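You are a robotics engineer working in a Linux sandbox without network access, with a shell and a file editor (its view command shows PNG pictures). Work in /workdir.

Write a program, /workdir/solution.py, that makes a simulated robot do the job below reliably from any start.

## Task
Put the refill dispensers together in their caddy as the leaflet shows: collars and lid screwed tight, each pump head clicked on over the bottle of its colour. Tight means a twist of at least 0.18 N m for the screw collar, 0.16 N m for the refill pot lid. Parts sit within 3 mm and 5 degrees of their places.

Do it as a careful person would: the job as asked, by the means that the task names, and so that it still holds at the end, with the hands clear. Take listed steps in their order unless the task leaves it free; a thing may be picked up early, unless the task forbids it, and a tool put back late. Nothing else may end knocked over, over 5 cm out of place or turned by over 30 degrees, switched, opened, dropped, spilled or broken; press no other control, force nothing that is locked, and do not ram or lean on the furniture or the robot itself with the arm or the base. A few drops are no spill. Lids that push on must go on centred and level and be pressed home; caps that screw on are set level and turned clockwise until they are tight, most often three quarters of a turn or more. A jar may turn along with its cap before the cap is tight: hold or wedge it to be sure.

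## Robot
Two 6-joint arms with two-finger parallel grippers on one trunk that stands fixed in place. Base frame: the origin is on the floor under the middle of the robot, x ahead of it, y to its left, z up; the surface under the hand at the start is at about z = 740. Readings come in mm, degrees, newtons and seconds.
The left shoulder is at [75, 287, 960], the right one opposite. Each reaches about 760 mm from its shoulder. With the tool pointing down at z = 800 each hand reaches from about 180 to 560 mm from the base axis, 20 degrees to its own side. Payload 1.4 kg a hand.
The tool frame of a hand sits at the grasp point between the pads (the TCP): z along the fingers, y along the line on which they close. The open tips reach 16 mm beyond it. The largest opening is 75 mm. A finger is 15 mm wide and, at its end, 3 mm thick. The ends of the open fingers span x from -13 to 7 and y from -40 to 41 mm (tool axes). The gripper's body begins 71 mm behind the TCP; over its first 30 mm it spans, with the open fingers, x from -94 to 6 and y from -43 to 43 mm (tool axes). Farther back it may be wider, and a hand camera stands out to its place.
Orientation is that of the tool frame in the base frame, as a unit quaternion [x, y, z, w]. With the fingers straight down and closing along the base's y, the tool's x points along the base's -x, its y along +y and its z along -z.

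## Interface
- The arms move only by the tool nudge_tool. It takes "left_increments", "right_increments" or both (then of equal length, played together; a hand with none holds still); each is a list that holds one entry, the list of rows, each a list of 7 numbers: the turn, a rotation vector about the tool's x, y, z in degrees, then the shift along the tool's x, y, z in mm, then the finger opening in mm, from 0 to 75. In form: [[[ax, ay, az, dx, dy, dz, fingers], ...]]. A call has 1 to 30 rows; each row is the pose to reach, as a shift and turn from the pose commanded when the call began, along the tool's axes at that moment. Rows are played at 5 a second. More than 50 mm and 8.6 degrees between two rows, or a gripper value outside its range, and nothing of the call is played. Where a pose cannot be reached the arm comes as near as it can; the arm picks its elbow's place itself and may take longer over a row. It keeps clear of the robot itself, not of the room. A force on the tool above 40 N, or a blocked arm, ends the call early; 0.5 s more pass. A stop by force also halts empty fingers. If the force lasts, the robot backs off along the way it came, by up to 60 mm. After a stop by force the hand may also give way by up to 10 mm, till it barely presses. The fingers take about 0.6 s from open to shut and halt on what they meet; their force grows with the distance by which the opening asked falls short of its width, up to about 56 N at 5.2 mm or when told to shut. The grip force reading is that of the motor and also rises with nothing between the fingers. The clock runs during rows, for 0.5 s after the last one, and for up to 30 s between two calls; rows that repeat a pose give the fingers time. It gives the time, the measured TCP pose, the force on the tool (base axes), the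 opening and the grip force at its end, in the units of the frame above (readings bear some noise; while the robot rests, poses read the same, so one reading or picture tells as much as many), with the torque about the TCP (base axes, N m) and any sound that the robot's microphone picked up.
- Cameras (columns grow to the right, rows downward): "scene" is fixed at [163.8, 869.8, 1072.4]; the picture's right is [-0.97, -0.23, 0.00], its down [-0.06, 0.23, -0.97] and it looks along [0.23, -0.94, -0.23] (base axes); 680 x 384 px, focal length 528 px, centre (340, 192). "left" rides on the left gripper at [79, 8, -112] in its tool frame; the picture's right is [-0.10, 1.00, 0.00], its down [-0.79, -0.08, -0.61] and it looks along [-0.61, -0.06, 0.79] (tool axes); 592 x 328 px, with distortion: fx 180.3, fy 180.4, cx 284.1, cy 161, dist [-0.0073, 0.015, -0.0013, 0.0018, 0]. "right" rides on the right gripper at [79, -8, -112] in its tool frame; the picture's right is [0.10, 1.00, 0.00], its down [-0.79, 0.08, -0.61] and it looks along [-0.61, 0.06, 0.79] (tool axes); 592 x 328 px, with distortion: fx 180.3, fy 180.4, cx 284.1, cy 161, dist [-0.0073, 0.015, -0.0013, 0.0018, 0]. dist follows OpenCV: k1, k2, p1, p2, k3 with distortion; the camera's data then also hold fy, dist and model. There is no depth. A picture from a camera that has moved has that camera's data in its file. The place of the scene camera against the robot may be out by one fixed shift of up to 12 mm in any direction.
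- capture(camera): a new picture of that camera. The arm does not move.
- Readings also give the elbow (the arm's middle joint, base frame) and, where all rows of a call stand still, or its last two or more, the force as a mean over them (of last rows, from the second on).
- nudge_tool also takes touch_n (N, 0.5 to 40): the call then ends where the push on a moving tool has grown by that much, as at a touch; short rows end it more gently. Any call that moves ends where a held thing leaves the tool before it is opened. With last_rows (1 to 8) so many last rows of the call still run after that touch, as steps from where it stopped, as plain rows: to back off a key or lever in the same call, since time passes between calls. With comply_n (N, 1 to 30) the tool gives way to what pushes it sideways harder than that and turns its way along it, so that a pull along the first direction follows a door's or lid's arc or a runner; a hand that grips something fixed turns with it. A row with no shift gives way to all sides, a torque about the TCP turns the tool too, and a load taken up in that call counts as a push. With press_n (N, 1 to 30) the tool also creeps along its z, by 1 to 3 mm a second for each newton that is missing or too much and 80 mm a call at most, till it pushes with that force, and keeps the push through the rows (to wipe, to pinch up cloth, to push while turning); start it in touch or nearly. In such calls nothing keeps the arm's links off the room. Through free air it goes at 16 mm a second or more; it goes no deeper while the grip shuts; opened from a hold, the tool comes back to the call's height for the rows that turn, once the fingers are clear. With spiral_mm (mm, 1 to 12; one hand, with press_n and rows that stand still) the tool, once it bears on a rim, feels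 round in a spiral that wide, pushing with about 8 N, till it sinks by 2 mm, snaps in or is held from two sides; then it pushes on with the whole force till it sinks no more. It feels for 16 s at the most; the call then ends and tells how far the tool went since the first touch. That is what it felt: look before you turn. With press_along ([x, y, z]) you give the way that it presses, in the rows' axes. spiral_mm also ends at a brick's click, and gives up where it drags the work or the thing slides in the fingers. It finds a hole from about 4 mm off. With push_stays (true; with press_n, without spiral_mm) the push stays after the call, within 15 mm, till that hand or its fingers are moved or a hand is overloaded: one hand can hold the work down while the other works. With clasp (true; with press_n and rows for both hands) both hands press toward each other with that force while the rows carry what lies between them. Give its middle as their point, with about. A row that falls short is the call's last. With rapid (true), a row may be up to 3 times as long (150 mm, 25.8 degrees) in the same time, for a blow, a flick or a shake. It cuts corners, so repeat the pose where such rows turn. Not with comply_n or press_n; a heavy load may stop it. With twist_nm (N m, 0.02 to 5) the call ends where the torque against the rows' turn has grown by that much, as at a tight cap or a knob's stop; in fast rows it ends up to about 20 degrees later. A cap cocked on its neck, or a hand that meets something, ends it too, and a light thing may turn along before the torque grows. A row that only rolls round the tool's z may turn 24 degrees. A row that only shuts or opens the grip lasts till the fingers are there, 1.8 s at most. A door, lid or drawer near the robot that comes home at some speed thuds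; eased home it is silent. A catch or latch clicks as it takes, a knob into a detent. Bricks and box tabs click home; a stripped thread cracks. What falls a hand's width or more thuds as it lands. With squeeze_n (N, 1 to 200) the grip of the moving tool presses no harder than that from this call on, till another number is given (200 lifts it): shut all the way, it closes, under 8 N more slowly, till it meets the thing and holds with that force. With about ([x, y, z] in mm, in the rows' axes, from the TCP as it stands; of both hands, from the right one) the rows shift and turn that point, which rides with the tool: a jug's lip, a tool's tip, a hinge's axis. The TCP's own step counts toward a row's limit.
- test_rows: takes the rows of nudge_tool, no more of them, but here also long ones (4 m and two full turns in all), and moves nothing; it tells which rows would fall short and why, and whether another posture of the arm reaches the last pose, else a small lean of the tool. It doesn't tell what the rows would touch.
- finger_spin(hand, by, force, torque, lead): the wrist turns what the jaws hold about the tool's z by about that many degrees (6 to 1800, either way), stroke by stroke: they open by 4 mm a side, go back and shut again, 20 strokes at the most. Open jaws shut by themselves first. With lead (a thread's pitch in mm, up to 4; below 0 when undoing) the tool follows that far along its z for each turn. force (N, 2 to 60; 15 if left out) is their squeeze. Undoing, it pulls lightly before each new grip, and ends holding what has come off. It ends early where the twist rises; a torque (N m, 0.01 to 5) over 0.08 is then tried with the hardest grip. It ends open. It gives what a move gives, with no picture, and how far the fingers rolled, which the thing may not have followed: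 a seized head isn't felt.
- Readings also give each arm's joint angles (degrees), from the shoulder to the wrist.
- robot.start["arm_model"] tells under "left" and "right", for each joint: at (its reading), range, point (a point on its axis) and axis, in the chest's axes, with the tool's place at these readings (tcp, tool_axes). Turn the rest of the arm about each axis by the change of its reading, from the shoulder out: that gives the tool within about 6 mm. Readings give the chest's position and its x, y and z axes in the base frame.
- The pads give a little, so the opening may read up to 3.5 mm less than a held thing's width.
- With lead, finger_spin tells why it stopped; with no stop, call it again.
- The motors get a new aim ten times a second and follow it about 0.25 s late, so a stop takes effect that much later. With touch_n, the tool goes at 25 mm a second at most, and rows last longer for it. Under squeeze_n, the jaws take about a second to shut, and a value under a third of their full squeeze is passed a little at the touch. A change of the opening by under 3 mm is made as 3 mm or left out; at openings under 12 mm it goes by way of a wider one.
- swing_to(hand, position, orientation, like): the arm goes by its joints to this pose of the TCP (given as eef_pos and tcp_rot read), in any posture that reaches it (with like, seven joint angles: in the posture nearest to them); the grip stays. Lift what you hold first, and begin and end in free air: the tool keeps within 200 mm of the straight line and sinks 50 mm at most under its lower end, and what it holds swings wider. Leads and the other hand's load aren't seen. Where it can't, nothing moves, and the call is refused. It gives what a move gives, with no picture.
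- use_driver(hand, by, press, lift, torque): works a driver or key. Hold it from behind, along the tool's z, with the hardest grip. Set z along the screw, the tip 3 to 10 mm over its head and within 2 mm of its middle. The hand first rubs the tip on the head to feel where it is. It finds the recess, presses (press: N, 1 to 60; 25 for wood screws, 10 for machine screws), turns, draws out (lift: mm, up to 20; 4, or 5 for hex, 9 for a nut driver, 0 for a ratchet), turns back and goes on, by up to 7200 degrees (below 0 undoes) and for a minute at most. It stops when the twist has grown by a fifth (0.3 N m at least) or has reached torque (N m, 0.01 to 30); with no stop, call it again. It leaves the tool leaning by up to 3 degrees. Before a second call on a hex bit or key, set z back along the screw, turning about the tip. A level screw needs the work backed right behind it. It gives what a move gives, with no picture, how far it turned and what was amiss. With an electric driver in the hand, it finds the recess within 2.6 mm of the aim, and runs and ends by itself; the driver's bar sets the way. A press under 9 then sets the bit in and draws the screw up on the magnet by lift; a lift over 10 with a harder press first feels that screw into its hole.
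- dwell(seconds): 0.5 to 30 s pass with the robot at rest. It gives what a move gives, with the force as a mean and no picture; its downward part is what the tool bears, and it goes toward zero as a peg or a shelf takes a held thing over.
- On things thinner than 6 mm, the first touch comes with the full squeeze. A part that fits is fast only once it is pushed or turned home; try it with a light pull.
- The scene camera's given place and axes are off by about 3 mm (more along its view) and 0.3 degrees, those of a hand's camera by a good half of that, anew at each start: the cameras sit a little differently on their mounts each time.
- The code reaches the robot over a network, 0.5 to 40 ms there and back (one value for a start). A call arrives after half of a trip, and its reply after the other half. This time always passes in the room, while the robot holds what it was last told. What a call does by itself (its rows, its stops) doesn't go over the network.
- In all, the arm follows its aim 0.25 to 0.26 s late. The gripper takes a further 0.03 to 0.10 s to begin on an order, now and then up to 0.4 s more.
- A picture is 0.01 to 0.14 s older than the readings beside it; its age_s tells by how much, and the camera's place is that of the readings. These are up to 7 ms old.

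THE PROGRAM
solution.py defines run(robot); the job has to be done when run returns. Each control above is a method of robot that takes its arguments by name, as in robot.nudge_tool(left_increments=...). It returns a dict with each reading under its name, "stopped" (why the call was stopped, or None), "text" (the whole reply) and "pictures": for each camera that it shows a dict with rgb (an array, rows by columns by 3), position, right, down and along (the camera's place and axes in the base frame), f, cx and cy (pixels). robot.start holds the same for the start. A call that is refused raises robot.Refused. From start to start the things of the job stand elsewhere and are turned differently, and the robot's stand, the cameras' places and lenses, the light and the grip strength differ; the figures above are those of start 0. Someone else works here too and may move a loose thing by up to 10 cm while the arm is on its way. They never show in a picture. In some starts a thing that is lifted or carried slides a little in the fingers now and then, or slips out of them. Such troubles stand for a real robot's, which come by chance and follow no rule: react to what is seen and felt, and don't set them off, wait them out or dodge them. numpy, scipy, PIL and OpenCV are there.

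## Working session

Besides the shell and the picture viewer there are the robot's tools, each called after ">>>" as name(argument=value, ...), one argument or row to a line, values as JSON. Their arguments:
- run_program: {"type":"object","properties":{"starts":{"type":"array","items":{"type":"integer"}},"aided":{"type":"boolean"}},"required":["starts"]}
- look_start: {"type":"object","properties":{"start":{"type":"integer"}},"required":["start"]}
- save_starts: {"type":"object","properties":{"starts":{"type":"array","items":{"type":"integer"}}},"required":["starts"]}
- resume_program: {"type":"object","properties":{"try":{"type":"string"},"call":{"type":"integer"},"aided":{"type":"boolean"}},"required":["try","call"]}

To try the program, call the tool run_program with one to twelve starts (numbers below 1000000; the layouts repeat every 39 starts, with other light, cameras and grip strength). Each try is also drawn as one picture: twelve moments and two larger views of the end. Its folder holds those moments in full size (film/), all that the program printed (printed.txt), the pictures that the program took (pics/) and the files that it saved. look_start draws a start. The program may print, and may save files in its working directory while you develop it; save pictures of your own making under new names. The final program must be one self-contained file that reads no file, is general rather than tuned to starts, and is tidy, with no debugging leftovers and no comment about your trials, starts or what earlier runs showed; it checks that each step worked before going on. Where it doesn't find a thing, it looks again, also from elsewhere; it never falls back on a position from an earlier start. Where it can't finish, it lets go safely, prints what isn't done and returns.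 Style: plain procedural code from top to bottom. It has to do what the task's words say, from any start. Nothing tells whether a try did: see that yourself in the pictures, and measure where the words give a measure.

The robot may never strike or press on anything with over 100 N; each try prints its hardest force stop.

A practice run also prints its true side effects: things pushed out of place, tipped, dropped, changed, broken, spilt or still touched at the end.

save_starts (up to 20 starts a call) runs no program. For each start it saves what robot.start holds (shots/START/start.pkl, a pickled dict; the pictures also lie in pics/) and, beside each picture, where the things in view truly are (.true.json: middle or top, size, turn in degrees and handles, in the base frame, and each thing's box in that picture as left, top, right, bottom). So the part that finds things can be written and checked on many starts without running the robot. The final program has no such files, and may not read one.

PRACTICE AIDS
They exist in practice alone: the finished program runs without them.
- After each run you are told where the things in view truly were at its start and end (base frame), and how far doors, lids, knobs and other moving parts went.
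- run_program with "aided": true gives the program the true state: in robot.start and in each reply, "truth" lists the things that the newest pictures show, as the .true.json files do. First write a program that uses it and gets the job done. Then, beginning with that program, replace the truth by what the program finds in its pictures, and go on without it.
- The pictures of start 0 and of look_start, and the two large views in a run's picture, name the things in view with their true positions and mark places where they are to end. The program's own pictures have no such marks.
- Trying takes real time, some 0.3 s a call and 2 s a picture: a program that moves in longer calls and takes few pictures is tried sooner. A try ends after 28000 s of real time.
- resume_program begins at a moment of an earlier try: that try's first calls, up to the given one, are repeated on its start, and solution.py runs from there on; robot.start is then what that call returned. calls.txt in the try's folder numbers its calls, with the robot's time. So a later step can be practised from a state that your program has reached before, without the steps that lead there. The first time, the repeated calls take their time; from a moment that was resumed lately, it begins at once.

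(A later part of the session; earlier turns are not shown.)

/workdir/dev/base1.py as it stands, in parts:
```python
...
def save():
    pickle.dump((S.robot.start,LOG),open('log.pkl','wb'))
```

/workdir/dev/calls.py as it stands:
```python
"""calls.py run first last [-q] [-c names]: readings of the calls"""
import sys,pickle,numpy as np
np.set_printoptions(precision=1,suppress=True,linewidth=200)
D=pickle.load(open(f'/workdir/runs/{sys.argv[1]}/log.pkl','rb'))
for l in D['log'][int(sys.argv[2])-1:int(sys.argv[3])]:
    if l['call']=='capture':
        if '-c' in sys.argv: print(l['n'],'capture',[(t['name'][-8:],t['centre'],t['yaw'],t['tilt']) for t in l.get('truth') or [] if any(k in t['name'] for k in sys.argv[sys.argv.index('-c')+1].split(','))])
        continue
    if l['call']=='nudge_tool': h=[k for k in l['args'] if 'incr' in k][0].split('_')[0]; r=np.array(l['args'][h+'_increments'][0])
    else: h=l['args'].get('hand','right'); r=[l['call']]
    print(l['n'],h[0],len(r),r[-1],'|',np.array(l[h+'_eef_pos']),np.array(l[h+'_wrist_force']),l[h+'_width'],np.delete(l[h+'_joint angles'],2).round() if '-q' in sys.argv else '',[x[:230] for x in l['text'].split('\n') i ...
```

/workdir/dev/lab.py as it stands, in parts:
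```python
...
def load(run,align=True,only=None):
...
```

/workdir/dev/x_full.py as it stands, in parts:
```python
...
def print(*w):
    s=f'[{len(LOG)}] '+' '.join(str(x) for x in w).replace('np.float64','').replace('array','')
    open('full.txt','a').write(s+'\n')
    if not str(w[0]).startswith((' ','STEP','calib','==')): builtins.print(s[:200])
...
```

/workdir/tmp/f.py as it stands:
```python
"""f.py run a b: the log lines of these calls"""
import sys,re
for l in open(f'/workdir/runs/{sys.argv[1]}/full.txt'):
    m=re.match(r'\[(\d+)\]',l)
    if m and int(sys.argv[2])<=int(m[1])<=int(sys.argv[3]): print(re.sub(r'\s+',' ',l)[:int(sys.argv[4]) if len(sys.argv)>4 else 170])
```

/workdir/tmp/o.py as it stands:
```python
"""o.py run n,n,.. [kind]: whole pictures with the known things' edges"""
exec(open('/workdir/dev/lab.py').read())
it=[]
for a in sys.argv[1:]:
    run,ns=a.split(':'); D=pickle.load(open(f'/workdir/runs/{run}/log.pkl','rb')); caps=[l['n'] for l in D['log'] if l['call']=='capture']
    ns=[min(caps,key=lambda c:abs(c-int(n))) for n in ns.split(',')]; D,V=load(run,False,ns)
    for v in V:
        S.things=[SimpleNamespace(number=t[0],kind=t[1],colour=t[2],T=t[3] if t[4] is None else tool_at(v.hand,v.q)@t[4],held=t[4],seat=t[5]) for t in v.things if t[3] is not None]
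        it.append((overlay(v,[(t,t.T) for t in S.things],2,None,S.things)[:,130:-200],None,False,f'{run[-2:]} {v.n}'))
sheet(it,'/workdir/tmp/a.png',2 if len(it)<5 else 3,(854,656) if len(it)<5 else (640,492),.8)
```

View /workdir/tmp/a.png

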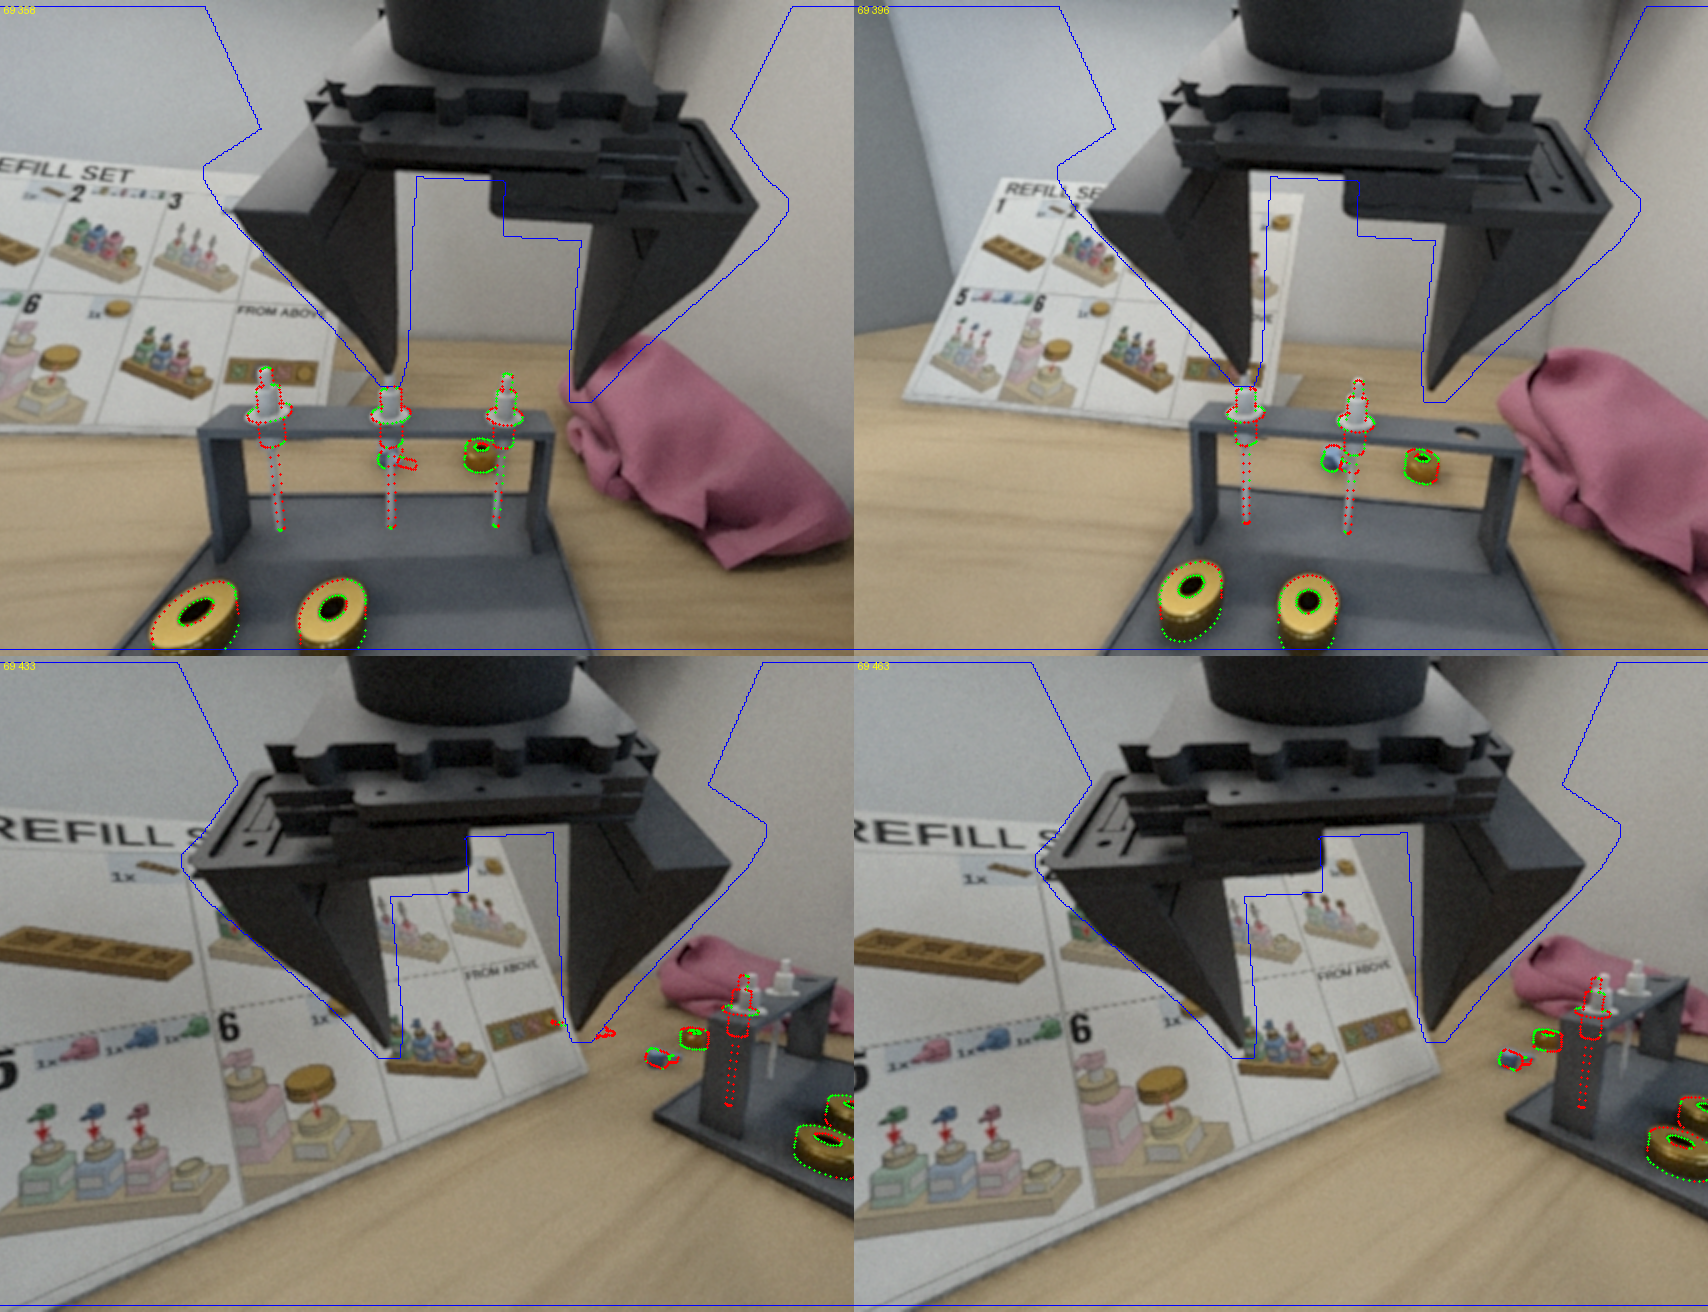

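```bash
cd /workdir; export OMP_NUM_THREADS=1 OPENBLAS_NUM_THREADS=1; python3 tmp/f.py 029_start44 615 646 230; python3 dev/calls.py 029_start44 619 645 -q -c head | cut -c1-250; python3 tmp/f.py 029_start44 705 733 250; python3 dev/calls.py 029_start44 708 719 -q -c lid | cut -c1-200
```

```text
[616] refit caddy 356 0.85 0.002 [-0.97 0.03 0.18 0.1 0.04 -0.01] 
[616] refit bottle 67 0.93 0.016 [ 0.01 -0.18 0.02 0. -0.02 -1.12] 
[616] refit head 70 0.9 -0.001 [-0.02 0.1 1.38 -0.47 -0.43 -0.49] 
[616] seat True [-0.02 0.1 1.38 -0.47 -0.43 -0.49] 
[616] == checkpoint 616 the pink head on its bottle 63 
[616] STEP the pink head on its bottle 
[619] find head pink [(0.78, 0.81, [286.0, -174.0], 0), (0.61, 0.83, [290.0, -173.0], 180), (0.5, 0.76, [290.0, -164.0], 90), (0.5, 0.73, [281.0, -180.0], 90)] 
[619] plan head pink [ 285.8 -174.34 749. ] 0 60 21 63 [((9.8), 'left', (115, (-7.5), 0), (115, (-7.5), 0), ([319.31, 87.22, 867.16]))] inf 
[623] refit head 71 0.84 0.011 [-0.03 -0.17 0. -0.01 -0. -0.25] 
[623] refit head 71 0.85 0.013 [ 0.05 -0.02 0. -0.01 -0. 0.05] 
[625] refit head 67 0.88 -0.009 [-0.45 0.33 -0. 0. -0.01 -0.79] 
[625] refit head 142 0.85 0.009 [ 0.37 -0.26 0. -0.01 -0. 0.93] 
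[628] the pink head on its bottle: the hand does not get down to it 
[633] refit caddy 349 0.78 -0.002 [ 0.65 -0.05 -0.22 0.02 -0.03 -0.06] 
[635] find head pink [(0.88, 0.88, [284.0, -174.0], 0), (0.62, 0.87, [284.0, -173.0], 180), (0.49, 0.78, [291.0, -167.0], 90), (0.42, 0.74, [280.0, -183.0], 90)] 
[635] plan head pink [ 284.37 -174.33 749. ] 0 59 19 63 [((17.0), 'left', (115, (-7.5), 0), (115, (-7.5), 0), ([319.93, 87.12, 866.95])), ((4.3), 'right', (278, (-15.0), 0), (278, (-15.0), 0), ([ 375., -165., 748.]))] 5.5453543335
[639] refit head 72 0.97 0.019 [ 0.8 0.1 0.01 0. -0. 1.45] 
[639] refit head 72 0.97 0.019 [-0. -0. 0.01 0. -0. 0.02] 
[641] refit head 70 0.9 0.019 [-0.07 -0.17 0.01 0. -0. -0.29] 
[641] refit head 142 0.93 0.019 [ 0.04 0.07 -0. -0. -0. 0.27] 
[644] aim here [ 0.19 -0.46 0.21 0.01 0.03 -0.06] 0.0 
[644] the pink head on its bottle: the arm has been stopped 
619 capture [('ump head', [314.0, -33.0, 871.0], 80.0, 1), ('ump head', [324.0, 29.0, 871.0], 81.0, 0), ('ump head', [303.0, -174.0, 749.0], 61.0, 0)]
620 r 13 [   8.6   11.2   38.5   33.7 -183.8 -160.8   75. ] | [ 330.5 -339.3  996.9] [-0.2  0.7 -0.4] 75.1 [-9.  6. 93. 76. 90.  4.] 
621 l 30 [  -6.4   -3.6  154.7   24.8 -397.5   89.9   35. ] | [390.4 -40.8 910.7] [ 1.3 -0.4  1.3] 35.1 [ 53.  44.  60.  72.  95. -88.] 
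622 l 20 [  -2.2    0.4   40.  -161.3   32.9   87.8   35. ] | [ 296.7 -169.3  814.2] [-0.2  0.6  1.3] 35.1 [  70.   57.   59.   59.   96. -111.] 
623 capture [('ump head', [314.0, -33.0, 871.0], 80.0, 1), ('ump head', [324.0, 29.0, 871.0], 81.0, 0), ('ump head', [303.0, -174.0, 749.0], 61.0, 0)]
624 l 7 [ 0.3  0.   0.7 -6.9 -0.6 35.9 35. ] | [ 294.2 -170.4  777.2] [ 0.9 -2.2  0. ] 35.1 [  70.   60.   62.   54.   96. -112.] 
625 capture [('ump head', [314.0, -33.0, 871.0], 80.0, 1), ('ump head', [324.0, 29.0, 871.0], 81.0, 0), ('ump head', [303.0, -174.0, 749.0], 61.0, 0)]
626 l 7 [-0.1 -0.3 -0.6 -1.6 -0.7 12.2 35. ] | [ 293.5 -168.5  770.6] [-1.1  3.4  3.4] 35.1 [  70.   61.   63.   52.   96. -111.] 
627 l 4 [-0.3  0.1  0.1  0.9  1.9 -1.4 35. ] | [ 293.7 -168.9  770.6] [-1.7  4.6  3.2] 35.1 [  70.   61.   62.   53.   96. -111.] 
628 l 4 [ 0.3 -0.1  0.1 -0.9 -1.7  1.4 35. ] | [ 293.9 -168.6  770.6] [-1.6  3.1  3.3] 35.1 [  70.   61.   62.   53.   96. -112.] 
629 l 3 [ 0.2  0.3 -0.1  2.4 -1.6 -9.5 35. ] | [ 294.7 -168.   771.3] [ 1.7 -3.1  0.9] 35.1 [  70.   61.   62.   53.   96. -112.] 
630 l 9 [ -0.   -0.   -0.1   7.3   0.3 -50.1  35. ] | [ 294.7 -165.   814.8] [-0.2 -0.9 -1.7] 35.1 [  70.   57.   59.   60.   96. -112.] 
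631 l 30 [  -5.8   -6.6 -125.3    2.8 -233.1 -106.6   75. ] | [290.9  69.7 920.9] [-2.3  1.2 -1.4] 75.1 [ 46.  12. 104.  52.  90. -10.] 
632 l 9 [  0.   -1.1 -16.3  25.4  -0.8   0.7  75. ] | [275.9  89.6 915. ] [ 0.5 -1.2  0.6] 75.1 [ 44.   6. 113.  49.  90.   4.] 
633 capture [('ump head', [314.0, -33.0, 871.0], 80.0, 1), ('ump head', [324.0, 29.0, 871.0], 81.0, 0), ('ump head', [303.0, -174.0, 749.0], 61.0, 0)]
634 l 15 [   7.9  -12.7   19.6 -168.9 -198.2   94.6   75. ] | [ 292.2 -183.1  871.3] [-0.3 -1.2  0.5] 75.1 [64. 48. 63. 42. 90.  4.] 
635 capture [('ump head', [314.0, -33.0, 871.0], 80.0, 1), ('ump head', [324.0, 29.0, 871.0], 81.0, 0), ('ump head', [303.0, -174.0, 749.0], 61.0, 0)]
636 l 30 [ -19.5   20.8  -72.8  340.2  277.4 -329.9   75. ] | [319.3 349.8 998. ] [ 1.4 -1.  -1.7] 75.1 [-11.   7.  93.  80.  90.   3.] 
637 l 2 [-0.  0. -0.  0.  0.  0. 75.] | [319.7 349.7 997.8] [1.5 0.8 0. ] 75.1 [-11.   7.  93.  79.  90.   3.] 
638 r 14 [ -2.9  16.2  13.1  86.4 163.7 186.3  35. ] | [ 296.  -164.2  810.7] [ 0.3 -0.1  0.5] 35.1 [ 18.  25. 118.  44.  80.  42.] 
639 capture [('ump head', [314.0, -33.0, 871.0], 80.0, 1), ('ump head', [324.0, 29.0, 871.0], 81.0, 0), ('ump head', [303.0, -174.0, 749.0], 61.0, 0)]
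640 r 5 [ 0.7  0.2 -1.8 -4.5 -0.8 27.3 35. ] | [ 294.2 -162.6  783. ] [-0.3  0.   0.6] 35.1 [ 18.  30. 119.  39.  80.  42.] 
641 capture [('ump head', [314.0, -33.0, 871.0], 80.0, 1), ('ump head', [324.0, 29.0, 871.0], 81.0, 0), ('ump head', [303.0, -174.0, 749.0], 61.0, 0)]
642 r 7 [-0.1 -0.1  0.2 -3.9 -0.  11.  35. ] | [ 295.3 -162.7  770.9] [-0.3  0.1  0.1] 35.1 [ 18.  32. 119.  36.  80.  42.] 
643 r 2 [-0.2 -0.1  0.1 -0.   0.3 -1.9  0. ] | [ 296.7 -161.4  776.2] [-0.3 -1.4  0.9] 0.0 [ 18.  31. 119.  37.  80.  42.] ['stops so far: 1, the hardest at 40 N', 'stopped in row 2 (right hand): the force on the tool passed its limit at 40 N (the re
644 r 1 swing_to | [ 296.9 -161.8  776.4] [-0.2 -0.7  0.7] 0.0 [ 18.  31. 119.  37.  80.  42.] ['stops so far: 1, the hardest at 40 N']
645 r 2 [-0.   0.   0.1 -0.3 -0.3 -0.3  0. ] | [ 296.8 -161.8  776.4] [-0.3 -0.6  0.2] 0.0 [ 18.  31. 119.  37.  80.  42.] ['stops so far: 1, the hardest at 40 N']
[708] refit caddy 410 0.81 -0.001 [-0.06 0.21 -0.06 -0.06 -0.05 0.15] 
[708] refit bottle 70 0.91 0.013 [-0.2 0.15 0.01 0. 0.01 -0.48] 
[708] refit head 70 0.94 -0.022 [-0.01 -0.51 0.76 0.04 0.38 0.35] 
[708] seat True [-0.01 -0.51 0.76 0.04 0.38 0.35] 
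[708] == checkpoint 708 the lid on the pot 87 
[708] STEP the lid on the pot 
[711] find lid gold [(0.85, 0.97, [540.0, 217.0], 0), (0.43, 0.97, [541.0, 217.0], 180)] 
[711] plan lid gold [539.5 216.56 748. ] 0 59 74 106 [((1.6), 'left', (210, (0.0), 0), (315, (0.0), 0), ([330.65, 149.15, 797.2 ]))] inf 
[713] refit lid 52 0.89 0.004 [-0.59 0.13 0.01 -0. -0. -0. ] 
[713] refit lid 52 0.89 0.004 [-0. 0. 0.01 -0. -0. -0. ] 
[715] refit lid 53 0.81 0.002 [ 0.12 0.14 0. -0. -0.01 -0. ] 
[715] refit lid 105 0.84 0.004 [-0.08 -0.1 -0.04 -0. -0.01 -0. ] 
[718] the lid on the pot: the hand does not get down to it 
[722] refit caddy 341 0.83 -0.001 [ 0.13 -0.84 -0.08 0.02 -0. -0.29] 
[724] find lid gold [(0.82, 0.97, [539.0, 216.0], 0), (0.47, 0.97, [541.0, 217.0], 180)] 
[724] plan lid gold [539.24 216.44 748. ] 0 3 77 103 [((1.9), 'left', (285, (7.5), 0), (315, (7.5), 0), ([331.23, 148.21, 797.15]))] inf 
[726] refit lid 53 0.97 -0.001 [ 0.21 0.47 -0. -0. -0. -0. ] 
[726] refit lid 53 0.97 -0.001 [ 0. -0. -0. -0. -0. -0.] 
[728] refit lid 50 0.93 0.005 [-0.56 -0.95 0.01 -0. -0.01 -0. ] 
[728] refit lid 105 0.82 0.0 [ 0.14 0.48 0.19 0. -0.02 0. ] 
[731] the lid on the pot: the hand does not get down to it 
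708 capture [(' pot lid', [541.0, 226.0, 748.0], -99.0, 0)]
709 r 25 [   5.    12.    -1.8 -144.4 -424.7  -70.6   28.8] | [ 331.6 -339.5  999. ] [ 1.8 -0.4  1. ] 28.7 [-9.  7. 93. 77. 91.  4.] ['stops so far: 1, the hardest at 40 N']
710 l 16 [   3.2  -12.    19.7 -172.2 -177.5  155.9   75. ] | [531.8 220.8 846.1] [1.3 1.1 0.3] 75.1 [ 9. 49. 65. 53. 90.  4.] ['stops so far: 1, the hardest at 40 N']
711 capture [(' pot lid', [541.0, 226.0, 748.0], -99.0, 0)]
712 l 21 [ 8.4 10.4 80.5 -1.3  9.8 41.9 60.4] | [544.  228.4 805.1] [-2.8  0.4 -0.6] 60.0 [ 13.  60.  54.  65.  90. -73.] ['stops so far: 1, the hardest at 40 N']
713 capture [(' pot lid', [541.0, 226.0, 748.0], -99.0, 0)]
714 l 7 [ 0.4 -0.2  0.4 -2.1 -2.8 36.7 60.4] | [541.8 226.4 769.8] [-0.5 -0.6  0.7] 60.0 [ 14.  62.  58.  59.  89. -74.] ['stops so far: 1, the hardest at 40 N']
715 capture [(' pot lid', [541.0, 226.0, 748.0], -99.0, 0)]
716 l 7 [-0.1  0.4 -0.3  1.5  0.  11.7 60.4] | [542.4 226.5 758.9] [ 3.  -0.8 -0.2] 60.0 [ 14.  63.  59.  57.  90. -74.] ['stops so far: 1, the hardest at 40 N']
717 l 3 [-0.6 -0.2  0.  -0.7  2.1 -5.6 60.4] | [544.3 226.1 761.2] [ 1.7 -0.2  0.2] 60.0 [ 14.  63.  58.  57.  90. -73.] ['stops so far: 1, the hardest at 40 N']
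718 l 4 [ 0.  -0.4 -0.1 -0.6  0.1  0.3 60.4] | [542.5 226.3 758.7] [-4.3  0.2  0. ] 60.0 [ 13.  63.  59.  57.  89. -73.] ['stops so far: 1, the hardest at 40 N']
719 l 2 [ 0.   0.1  0.3  1.7  3.1  1.4 60.4] | [547.7 226.4 760.8] [-3.4  0.1  0.9] 60.0 [ 13.  64.  57.  58.  90. -74.] ['stops so far: 1, the hardest at 40 N']
```

```bash
cd /workdir; cat > solution.py <<'E'
import pickle, time, numpy as np, cv2
np.set_printoptions(precision=1,suppress=True,linewidth=200)
def run(robot):
    L=pickle.load(open('/workdir/runs/029_start44/log.pkl','rb'))['log']
    ref=[None]
    def show(t,r):
        p=robot.capture(camera='left')['pictures']['left']; g=p['rgb'][0:110,200:380].mean(2).astype(np.float32)
        ref[0]=g if ref[0] is None else ref[0]
        print(t,round(r['time'],2),np.array(r['left_eef_pos']),np.delete(r['left_joint angles'],2)[1:4],np.array(r['left_wrist_force']),np.round(cv2.phaseCorrelate(ref[0],g)[0],1))
    show('start',robot.start)
    for n in (716,717,718):
        show(n,robot.nudge_tool(**L[n-1]['args']))
        for k in range(4): time.sleep(0.023*k); show('  dwell',robot.dwell(seconds=0.5))
E
```

```text
(no output)
```

>>> resume_program(
  try="029_start44",
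  call=715,
)

```text
start 44: the program ran to its end; ended at 1483 s after 31 calls; force stops 1, the hardest at 40 N; side effects: none; picture: runs/030_start44/film.png
truly, at the start (base frame, mm): bottle caddy middle [443.0, 62.0, 755.0], turned -95.0 degrees; cleanser dispenser middle [460.0, 285.0, 795.0], turned -90.0 degrees; pump insert middle [480.0, -135.0, 812.0], turned -90.0 degrees; toner dispenser middle [460.0, 415.0, 795.0], turned -90.0 degrees; pump insert middle [480.0, -205.0, 812.0], turned -90.0 degrees; lotion dispenser middle [571.0, 306.0, 787.0], turned 39.0 degrees; pump insert middle [480.0, -275.0, 812.0], turned -90.0 degrees; refill pot middle [389.0, 383.0, 776.0], turned 100.0 degrees; screw collar middle [410.0, -135.0, 756.0], turned -90.0 degrees; pump head middle [375.0, -203.0, 757.0], turned 147.0 degrees; screw collar middle [435.0, -201.0, 756.0], turned -96.0 degrees; pump head middle [347.0, -275.0, 757.0], turned -90.0 degrees; screw collar middle [423.0, -284.0, 756.0], turned 42.0 degrees; pump head middle [303.0, -174.0, 749.0], turned 61.0 degrees; refill pot lid middle [541.0, 226.0, 748.0], turned -99.0 degrees; pump board middle [415.0, -205.0, 789.0], turned -90.0 degrees
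truly, at the end (base frame, mm): bottle caddy middle [321.0, 61.0, 755.0], turned 81.0 degrees; cleanser dispenser middle [306.0, -30.0, 795.0], turned -101.0 degrees; toner dispenser middle [316.0, 31.0, 795.0], turned 169.0 degrees; pump insert middle [316.0, 31.0, 816.0], turned -102.0 degrees; lotion dispenser middle [326.0, 92.0, 795.0], turned -101.0 degrees; pump insert middle [305.0, -31.0, 816.0], turned -86.0 degrees; refill pot middle [336.0, 153.0, 776.0], turned -9.0 degrees; screw collar middle [306.0, -30.0, 838.0], turned 134.0 degrees; pump head middle [314.0, -33.0, 871.0], turned 80.0 degrees; screw collar middle [326.0, 92.0, 838.0], turned -60.0 degrees; pump head middle [324.0, 29.0, 871.0], turned 81.0 degrees; screw collar middle [316.0, 31.0, 838.0], turned -83.0 degrees; pump head middle [334.0, 90.0, 871.0], turned 80.0 degrees; refill pot lid middle [541.0, 226.0, 748.0], turned -99.0 degrees; bottle board middle [415.0, 350.0, 745.0], turned -90.0 degrees; refill set leaflet middle [706.0, 51.0, 873.0], turned -91.0 degrees
start 1465.4 [541.7 226.3 769.8] [62.2 58.3 58.8] [-0.5  0.   0.7] [0. 0.]
716 1467.5 [541.8 226.6 757.7] [63.5 58.7 57.2] [ 4.5 -0.6  0.5] [ 7.4 -0.1]
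  dwell 1468.5 [541.5 226.8 757.3] [63.5 58.6 57.2] [-0.5  0.4  0.4] [ 7.5 -0.1]
  dwell 1469.5 [541.5 226.8 757.3] [63.5 58.7 57.2] [ 0.5  0.2 -0.1] [7.7 0. ]
  dwell 1470.6 [541.5 226.8 757.2] [63.5 58.7 57.2] [-0.3 -0.2  0.5] [7.5 0. ]
  dwell 1471.7 [541.5 226.8 757.2] [63.5 58.7 57.2] [0.4 0.2 0.3] [-5.1  0.1]
717 1472.9 [541.8 227.9 757.3] [63.5 58.8 57.1] [ 8.7 -1.8 -0.6] [-0.3 -0.5]
  dwell 1473.9 [541.6 227.  757.3] [63.5 58.8 57.1] [ 3.  -0.5 -0.3] [-5.1  0.2]
  dwell 1475.0 [541.6 227.  757.3] [63.5 58.8 57.1] [ 2.3 -0.3  0. ] [ 8.1 -0. ]
  dwell 1476.0 [541.6 227.  757.3] [63.5 58.8 57.1] [ 3.2 -1.3 -0.1] [-0.4 -0.1]
  dwell 1477.1 [541.6 227.  757.4] [63.5 58.8 57.1] [ 2.8 -0.1 -0.4] [-0.3 -0.4]
718 1478.5 [543.3 227.2 758.9] [63.3 58.7 57. ] [13.4 -3.6 -2.8] [-0.  -0.3]
  dwell 1479.5 [542.6 226.5 758.2] [63.4 58.7 57.1] [3.2 0.2 0.1] [ 0.7 -0.6]
  dwell 1480.6 [542.6 226.5 758.2] [63.4 58.7 57.1] [ 2.1 -0.9 -0.5] [ 0.6 -0.7]
  dwell 1481.6 [542.6 226.5 758.2] [63.4 58.7 57.1] [ 2.9 -1.5  0.1] [ 0.6 -0.5]
  dwell 1482.8 [542.6 226.5 758.2] [63.4 58.7 57.1] [ 2.5 -0.7  0.6] [ 0.6 -0.5]
```

```bash
cd /workdir; ls runs/030_start44/pics/*.png | xargs -n1 basename | tr '\n' ' '; rm -f tmp/a.png; python3 - <<'E'
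import glob,json,numpy as np,cv2
from PIL import Image
fs=sorted(glob.glob('/workdir/runs/030_start44/pics/*left.png'),key=lambda f:int(f.split('/')[-1].split('_')[0]))[-16:]
I=[np.array(Image.open(f).convert('L')).astype(np.float32) for f in fs]
for f,i in zip(fs,I):
    t=I[1][60:150,235:335]; r=cv2.matchTemplate(i,t,cv2.TM_CCOEFF_NORMED); y,x=np.unravel_index(r.argmax(),r.shape); print(f[-13:-9],json.load(open(f[:-3]+'json')).get('age_s'),x-235,y-60,round(float(r.max()),2),end=' | ')
o=[np.dstack([I[1],I[k],I[k]])[::-1,::-1] for k in (4,5,7,12)]
Image.fromarray(np.vstack([np.hstack(o[:2]),np.hstack(o[2:])]).astype(np.uint8)).save('/workdir/tmp/a.png')
E
```

```text
774_left.png 775_left.png 777_left.png 779_left.png 781_left.png 783_left.png 785_left.png 787_left.png 789_left.png 791_left.png 793_left.png 795_left.png 797_left.png 799_left.png 801_left.png 803_left.png 805_left.png /775 0.051 1 -7 0.95 | /777 0.057 0 0 1.0 | /779 0.029 0 0 1.0 | /781 0.045 0 0 1.0 | /783 0.025 0 0 1.0 | /785 0.034 0 0 1.0 | /787 0.04 0 0 1.0 | /789 0.046 0 0 1.0 | /791 0.029 0 0 1.0 | /793 0.032 0 0 1.0 | /795 0.031 0 0 1.0 | /797 0.037 -1 -1 1.0 | /799 0.043 -1 -1 1.0 | /801 0.026 -1 -1 1.0 | /803 0.039 -1 -1 1.0 | /805 0.048 -1 -1 1.0 | 
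```

View /workdir/tmp/a.png

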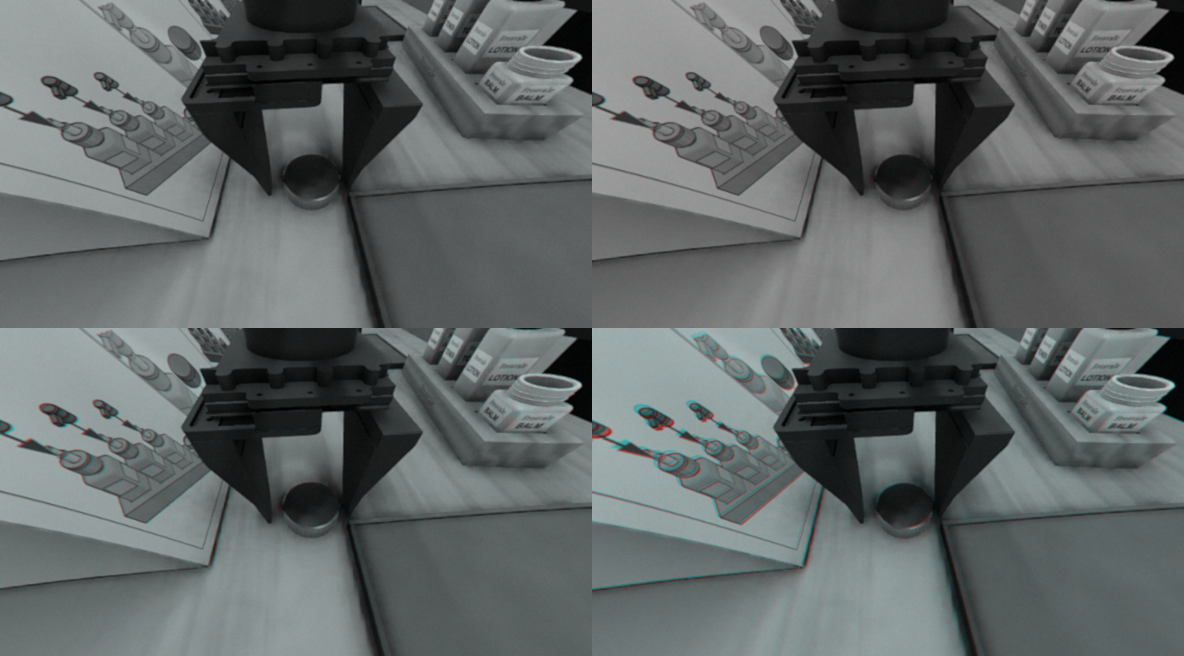

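```bash
cd /workdir; rm -f tmp/a.png; python3 - <<'E'
import glob,json,numpy as np,cv2
from PIL import Image
fs=sorted(glob.glob('/workdir/runs/028_start44/pics/*right.png'),key=lambda f:int(f.split('/')[-1].split('_')[0]))[-25:]
I=[np.array(Image.open(f).convert('L')).astype(np.float32) for f in fs]
for g in range(5):
  for k in range(5):
    i=I[5*g+k]; t=I[5*g][50:130,235:335]; r=cv2.matchTemplate(i,t,cv2.TM_CCOEFF_NORMED); y,x=np.unravel_index(r.argmax(),r.shape); print(x-235,y-50,round(float(r.max()),2),end=' | ')
  print()
o=[np.dstack([I[a],I[b],I[b]])[::-1,::-1] for a,b in ((5,7),(10,12),(15,17),(17,19))]
Image.fromarray(np.vstack([np.hstack(o[:2]),np.hstack(o[2:])]).astype(np.uint8)).save('/workdir/tmp/a.png')
E
```

```text
0 0 1.0 | 0 0 0.99 | 0 0 0.99 | 0 0 0.99 | 0 0 0.99 | 
0 0 1.0 | 0 0 1.0 | 0 -21 0.93 | 0 -21 0.93 | 0 -21 0.93 | 
0 0 1.0 | 0 0 0.99 | 0 10 0.92 | 0 10 0.92 | 0 10 0.92 | 
0 0 1.0 | 0 0 1.0 | -2 23 0.71 | -2 23 0.71 | -35 -44 0.67 | 
0 0 1.0 | 0 0 1.0 | 0 0 1.0 | 0 0 1.0 | 0 0 1.0 | 
```

View /workdir/tmp/a.png

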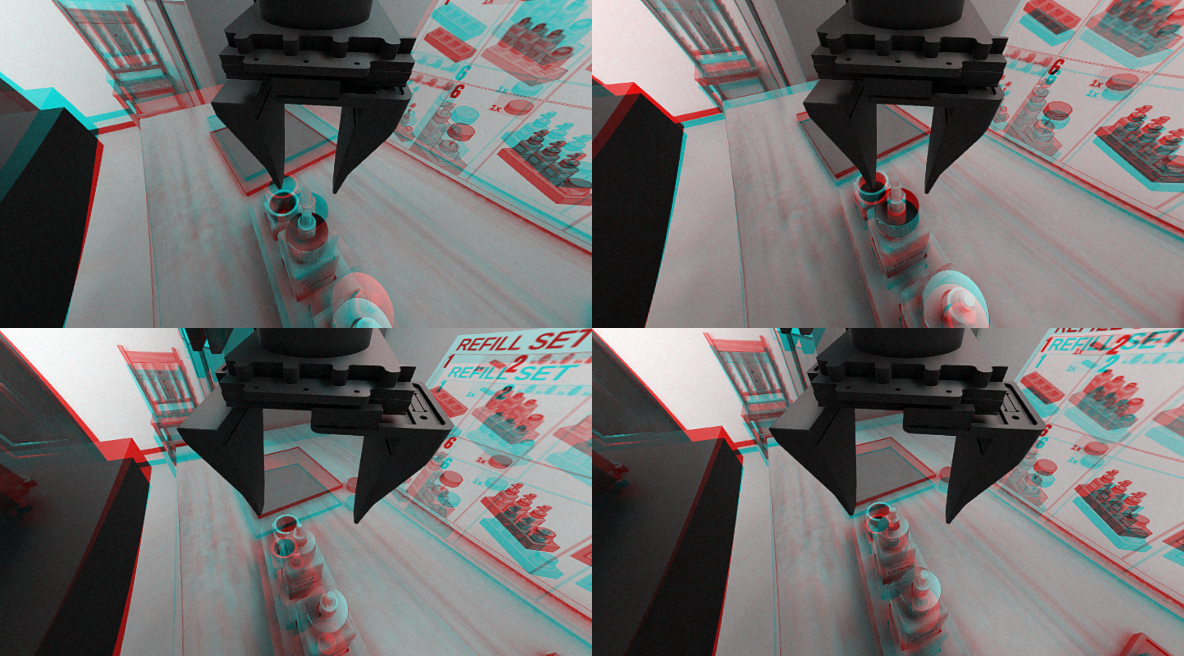

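```bash
cd /workdir; export OMP_NUM_THREADS=1 OPENBLAS_NUM_THREADS=1; python3 tmp/f.py 029_start55 806 842 250; python3 dev/calls.py 029_start55 811 823 -q -c head | cut -c1-230; rm -f tmp/a.png; cat tmp/v.py | head -20; python3 tmp/o.py 029_start55:811,816,818,836
```

```text
[807] refit caddy 331 0.74 0.001 [-1.19 0.26 0.06 -0.03 0.03 0.1 ] 
[807] refit bottle 67 0.97 -0.001 [ 1.91 -0.21 -0.05 0. 0.02 -0.08] 
[807] refit head 71 0.85 0.033 [-0.53 -0.82 4.41 0.64 -0.91 -1.26] 
[807] seat True [-0.53 -0.82 4.41 0.64 -0.91 -1.26] 
[807] == checkpoint 807 the pink head on its bottle 68 
[807] STEP the pink head on its bottle 
[810] find head pink [(0.81, 0.82, [290.0, -189.0], 90), (0.5, 0.8, [282.0, -189.0], 0), (0.52, 0.81, [281.0, -186.0], 180), (0.4, 0.7, [274.0, -183.0], 90)] 
[810] find head pink [(0.81, 0.82, [290.0, -189.0], 90), (0.5, 0.8, [282.0, -189.0], 0), (0.52, 0.81, [281.0, -186.0], 180), (0.4, 0.7, [274.0, -183.0], 90)] 
[814] find head pink [(0.8, 0.81, [291.0, -190.0], 90), (0.56, 0.74, [283.0, -187.0], 0), (0.49, 0.79, [283.0, -186.0], 180), (0.43, 0.69, [276.0, -181.0], 90)] 
[814] plan head pink [ 282.22 -187.35 748.99] 90 -105 4 52 [((5.8), 'right', (13.5, (-105.0), 0), (13.5, (-105.0), 0), ([ 379.5 , -142.21, 756.99]))] 90.81813211844116 
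[816] refit head 73 0.83 0.003 [-1.2 0.2 -0. 0. 0. 2.74] 
[816] refit head 73 0.83 0.004 [-0.01 0.03 0. 0. 0. 0.12] 
[818] refit head 73 0.81 -0.016 [-0.06 -0.05 -0.01 -0. 0. -0.01] 
[818] refit head 146 0.8 -0.007 [ 0.03 0.01 -0.03 -0. 0. -0.07] 
[822] the pink head on its bottle: the fingers shut to 16 mm instead of 35 mm 
[827] refit caddy 201 0.81 0.0 [-0.1 -1.57 0.04 0.06 -0.03 -0.15] 
[829] find head pink [(0.8, 0.87, [290.0, -193.0], 90), (0.54, 0.82, [281.0, -193.0], 0), (0.47, 0.82, [280.0, -193.0], 180), (0.43, 0.7, [273.0, -188.0], 90)] 
[829] find head pink [(0.8, 0.87, [290.0, -193.0], 90), (0.54, 0.82, [281.0, -193.0], 0), (0.47, 0.82, [280.0, -193.0], 180), (0.43, 0.7, [273.0, -188.0], 90)] 
[833] find head pink [(0.79, 0.81, [291.0, -193.0], 90), (0.56, 0.75, [282.0, -193.0], 0), (0.45, 0.78, [282.0, -192.0], 180), (0.53, 0.7, [275.0, -187.0], 90)] 
[833] plan head pink [ 281.88 -191.73 748.99] 90 -100 4 53 [((11.1), 'right', (13.5, (-105.0), 0), (13.5, (-105.0), 0), ([ 397.79, -379.5 , 748.99]))] 96.08174340907098 
[835] refit head 73 0.87 -0.0 [-1.35 -0.3 -0. 0. -0. 2.06] 
[835] refit head 73 0.87 0.001 [-0.03 0. 0. 0. -0. 0.16] 
[837] refit head 73 0.86 -0.02 [ 0.05 -0.13 -0.01 -0. 0. -0.54] 
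[837] refit head 146 0.88 -0.012 [ 0.04 -0.02 -0.03 -0. 0. -0.07] 
[840] the pink head on its bottle: the fingers shut to 16 mm instead of 35 mm 
811 r 19 [ 6.5 11.1 69.5 24.6 -8.2 13.3 75. ] | [ 279.9 -185.5  839.5] [-0.2  1.   0.7] 75.2 [ 19.  10. 127.  44.  90.  57.] 
812 capture [('ump head', [309.0, -33.0, 871.0], 91.0, 0), ('ump head', [308.0, 29.0, 871.0], 89.0, 0), ('ump head', [267.0, -195.0, 747.0], -103.0, 90)]
813 r 26 [ -10.2   -9.2 -104.6   11.8  -18.4    2.4   75. ] | [ 258.1 -194.1  836.4] [ 0.9 -0.5 -0.1] 75.2 [ 30.  -0. 139.  34.  83. -36.] 
814 capture [('ump head', [309.0, -33.0, 871.0], 91.0, 0), ('ump head', [308.0, 29.0, 871.0], 89.0, 0), ('ump head', [267.0, -195.0, 747.0], -103.0, 90)]
815 r 21 [-3.9 22.9 77.2  3.7 -1.1 26.4 52. ] | [ 259.3 -192.1  810.8] [-1.5 -0.3  1.6] 52.0 [ 18.  26. 120.  49.  82.  26.] 
816 capture [('ump head', [309.0, -33.0, 871.0], 91.0, 0), ('ump head', [308.0, 29.0, 871.0], 89.0, 0), ('ump head', [267.0, -195.0, 747.0], -103.0, 90)]
817 r 6 [ 1.2  0.2 -3.1 -7.7 -1.7 33.7 52. ] | [ 257.1 -193.1  779.3] [0.1 0.  0.7] 52.0 [ 18.  31. 121.  43.  82.  25.] 
818 capture [('ump head', [309.0, -33.0, 871.0], 91.0, 0), ('ump head', [308.0, 29.0, 871.0], 89.0, 0), ('ump head', [267.0, -195.0, 747.0], -103.0, 90)]
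819 r 7 [-0.1  0.   0.4 -3.8 -0.5 11.1 52. ] | [ 256.7 -193.9  766.6] [-1.6 -0.5  1.7] 52.0 [ 18.  34. 122.  41.  82.  24.] 
820 r 2 [-0.3 -0.6  0.2 -2.1  1.6 -2.8 52. ] | [ 259.1 -193.6  765.4] [-2.2  0.7 -1.2] 52.0 [ 18.  34. 121.  40.  82.  25.] 
821 r 2 [-0.1  0.4  0.1  0.5 -0.5  1.   0. ] | [ 256.7 -192.6  772.2] [0.7 0.2 2.7] 16.4 [ 18.  33. 121.  42.  82.  25.] 
822 r 2 [ 0.  0.  0.  0.  0.  0. 52.] | [ 258.2 -192.4  769.2] [1.4 0.2 1.5] 52.4 [ 18.  33. 121.  42.  82.  25.] 
823 r 2 [-0.1  0.6  0.1  2.2  1.1 -3.3 52. ] | [ 257.8 -192.6  769.6] [-1.4  0.   0.6] 52.4 [ 18.  33. 121.  42.  82.  25.] 
"""v.py run:n,n ... : held thing overlays (pose as known BEFORE the picture)"""
exec(open('/workdir/dev/lab.py').read())
it=[]
for a in sys.argv[1:]:
    run,ns=a.split(':'); ns=[int(n) for n in ns.split(',')]
    D,V=load(run,False,ns)
    for v in V:
        held=[t for t in v.things if t[4] is not None]
        T=tool_at(v.hand,v.q)
        if held: kind=held[0][1]; P=T@held[0][4]
        else:
            t=min((t for t in v.things if t[3] is not None),key=lambda t:np.linalg.norm(apply(t[3],extent(t[1])[0]*[0,0,1.6])-T[:3,3])); kind=t[1]; P=t[3]
        th=SimpleNamespace(kind=kind); c=apply(P,extent(kind)[0])
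        half=45 if kind in('insert','bottle') else 30
        it.append((zoom(v,c,half,4*45/half),None,False,f'{run[-7:]} {v.n}'))
        im=v.lens['rgb']; k=4*45/half; z=zoom(v,c,half,k).copy(); u=np.round(project(v.lens,v.camera,np.array([c]))[0])+.5
        _,uv,_=visible_edges(v,th,P,[])
        for p in uv: cv2.circle(z,tuple(np.round((half-(p-u))*k-.5).astype(int)),1,(255,0,0),-1)
        it.append((z,None,False,''))
sheet(it,'/workdir/tmp/a.png',4,(360,360),.75)
```

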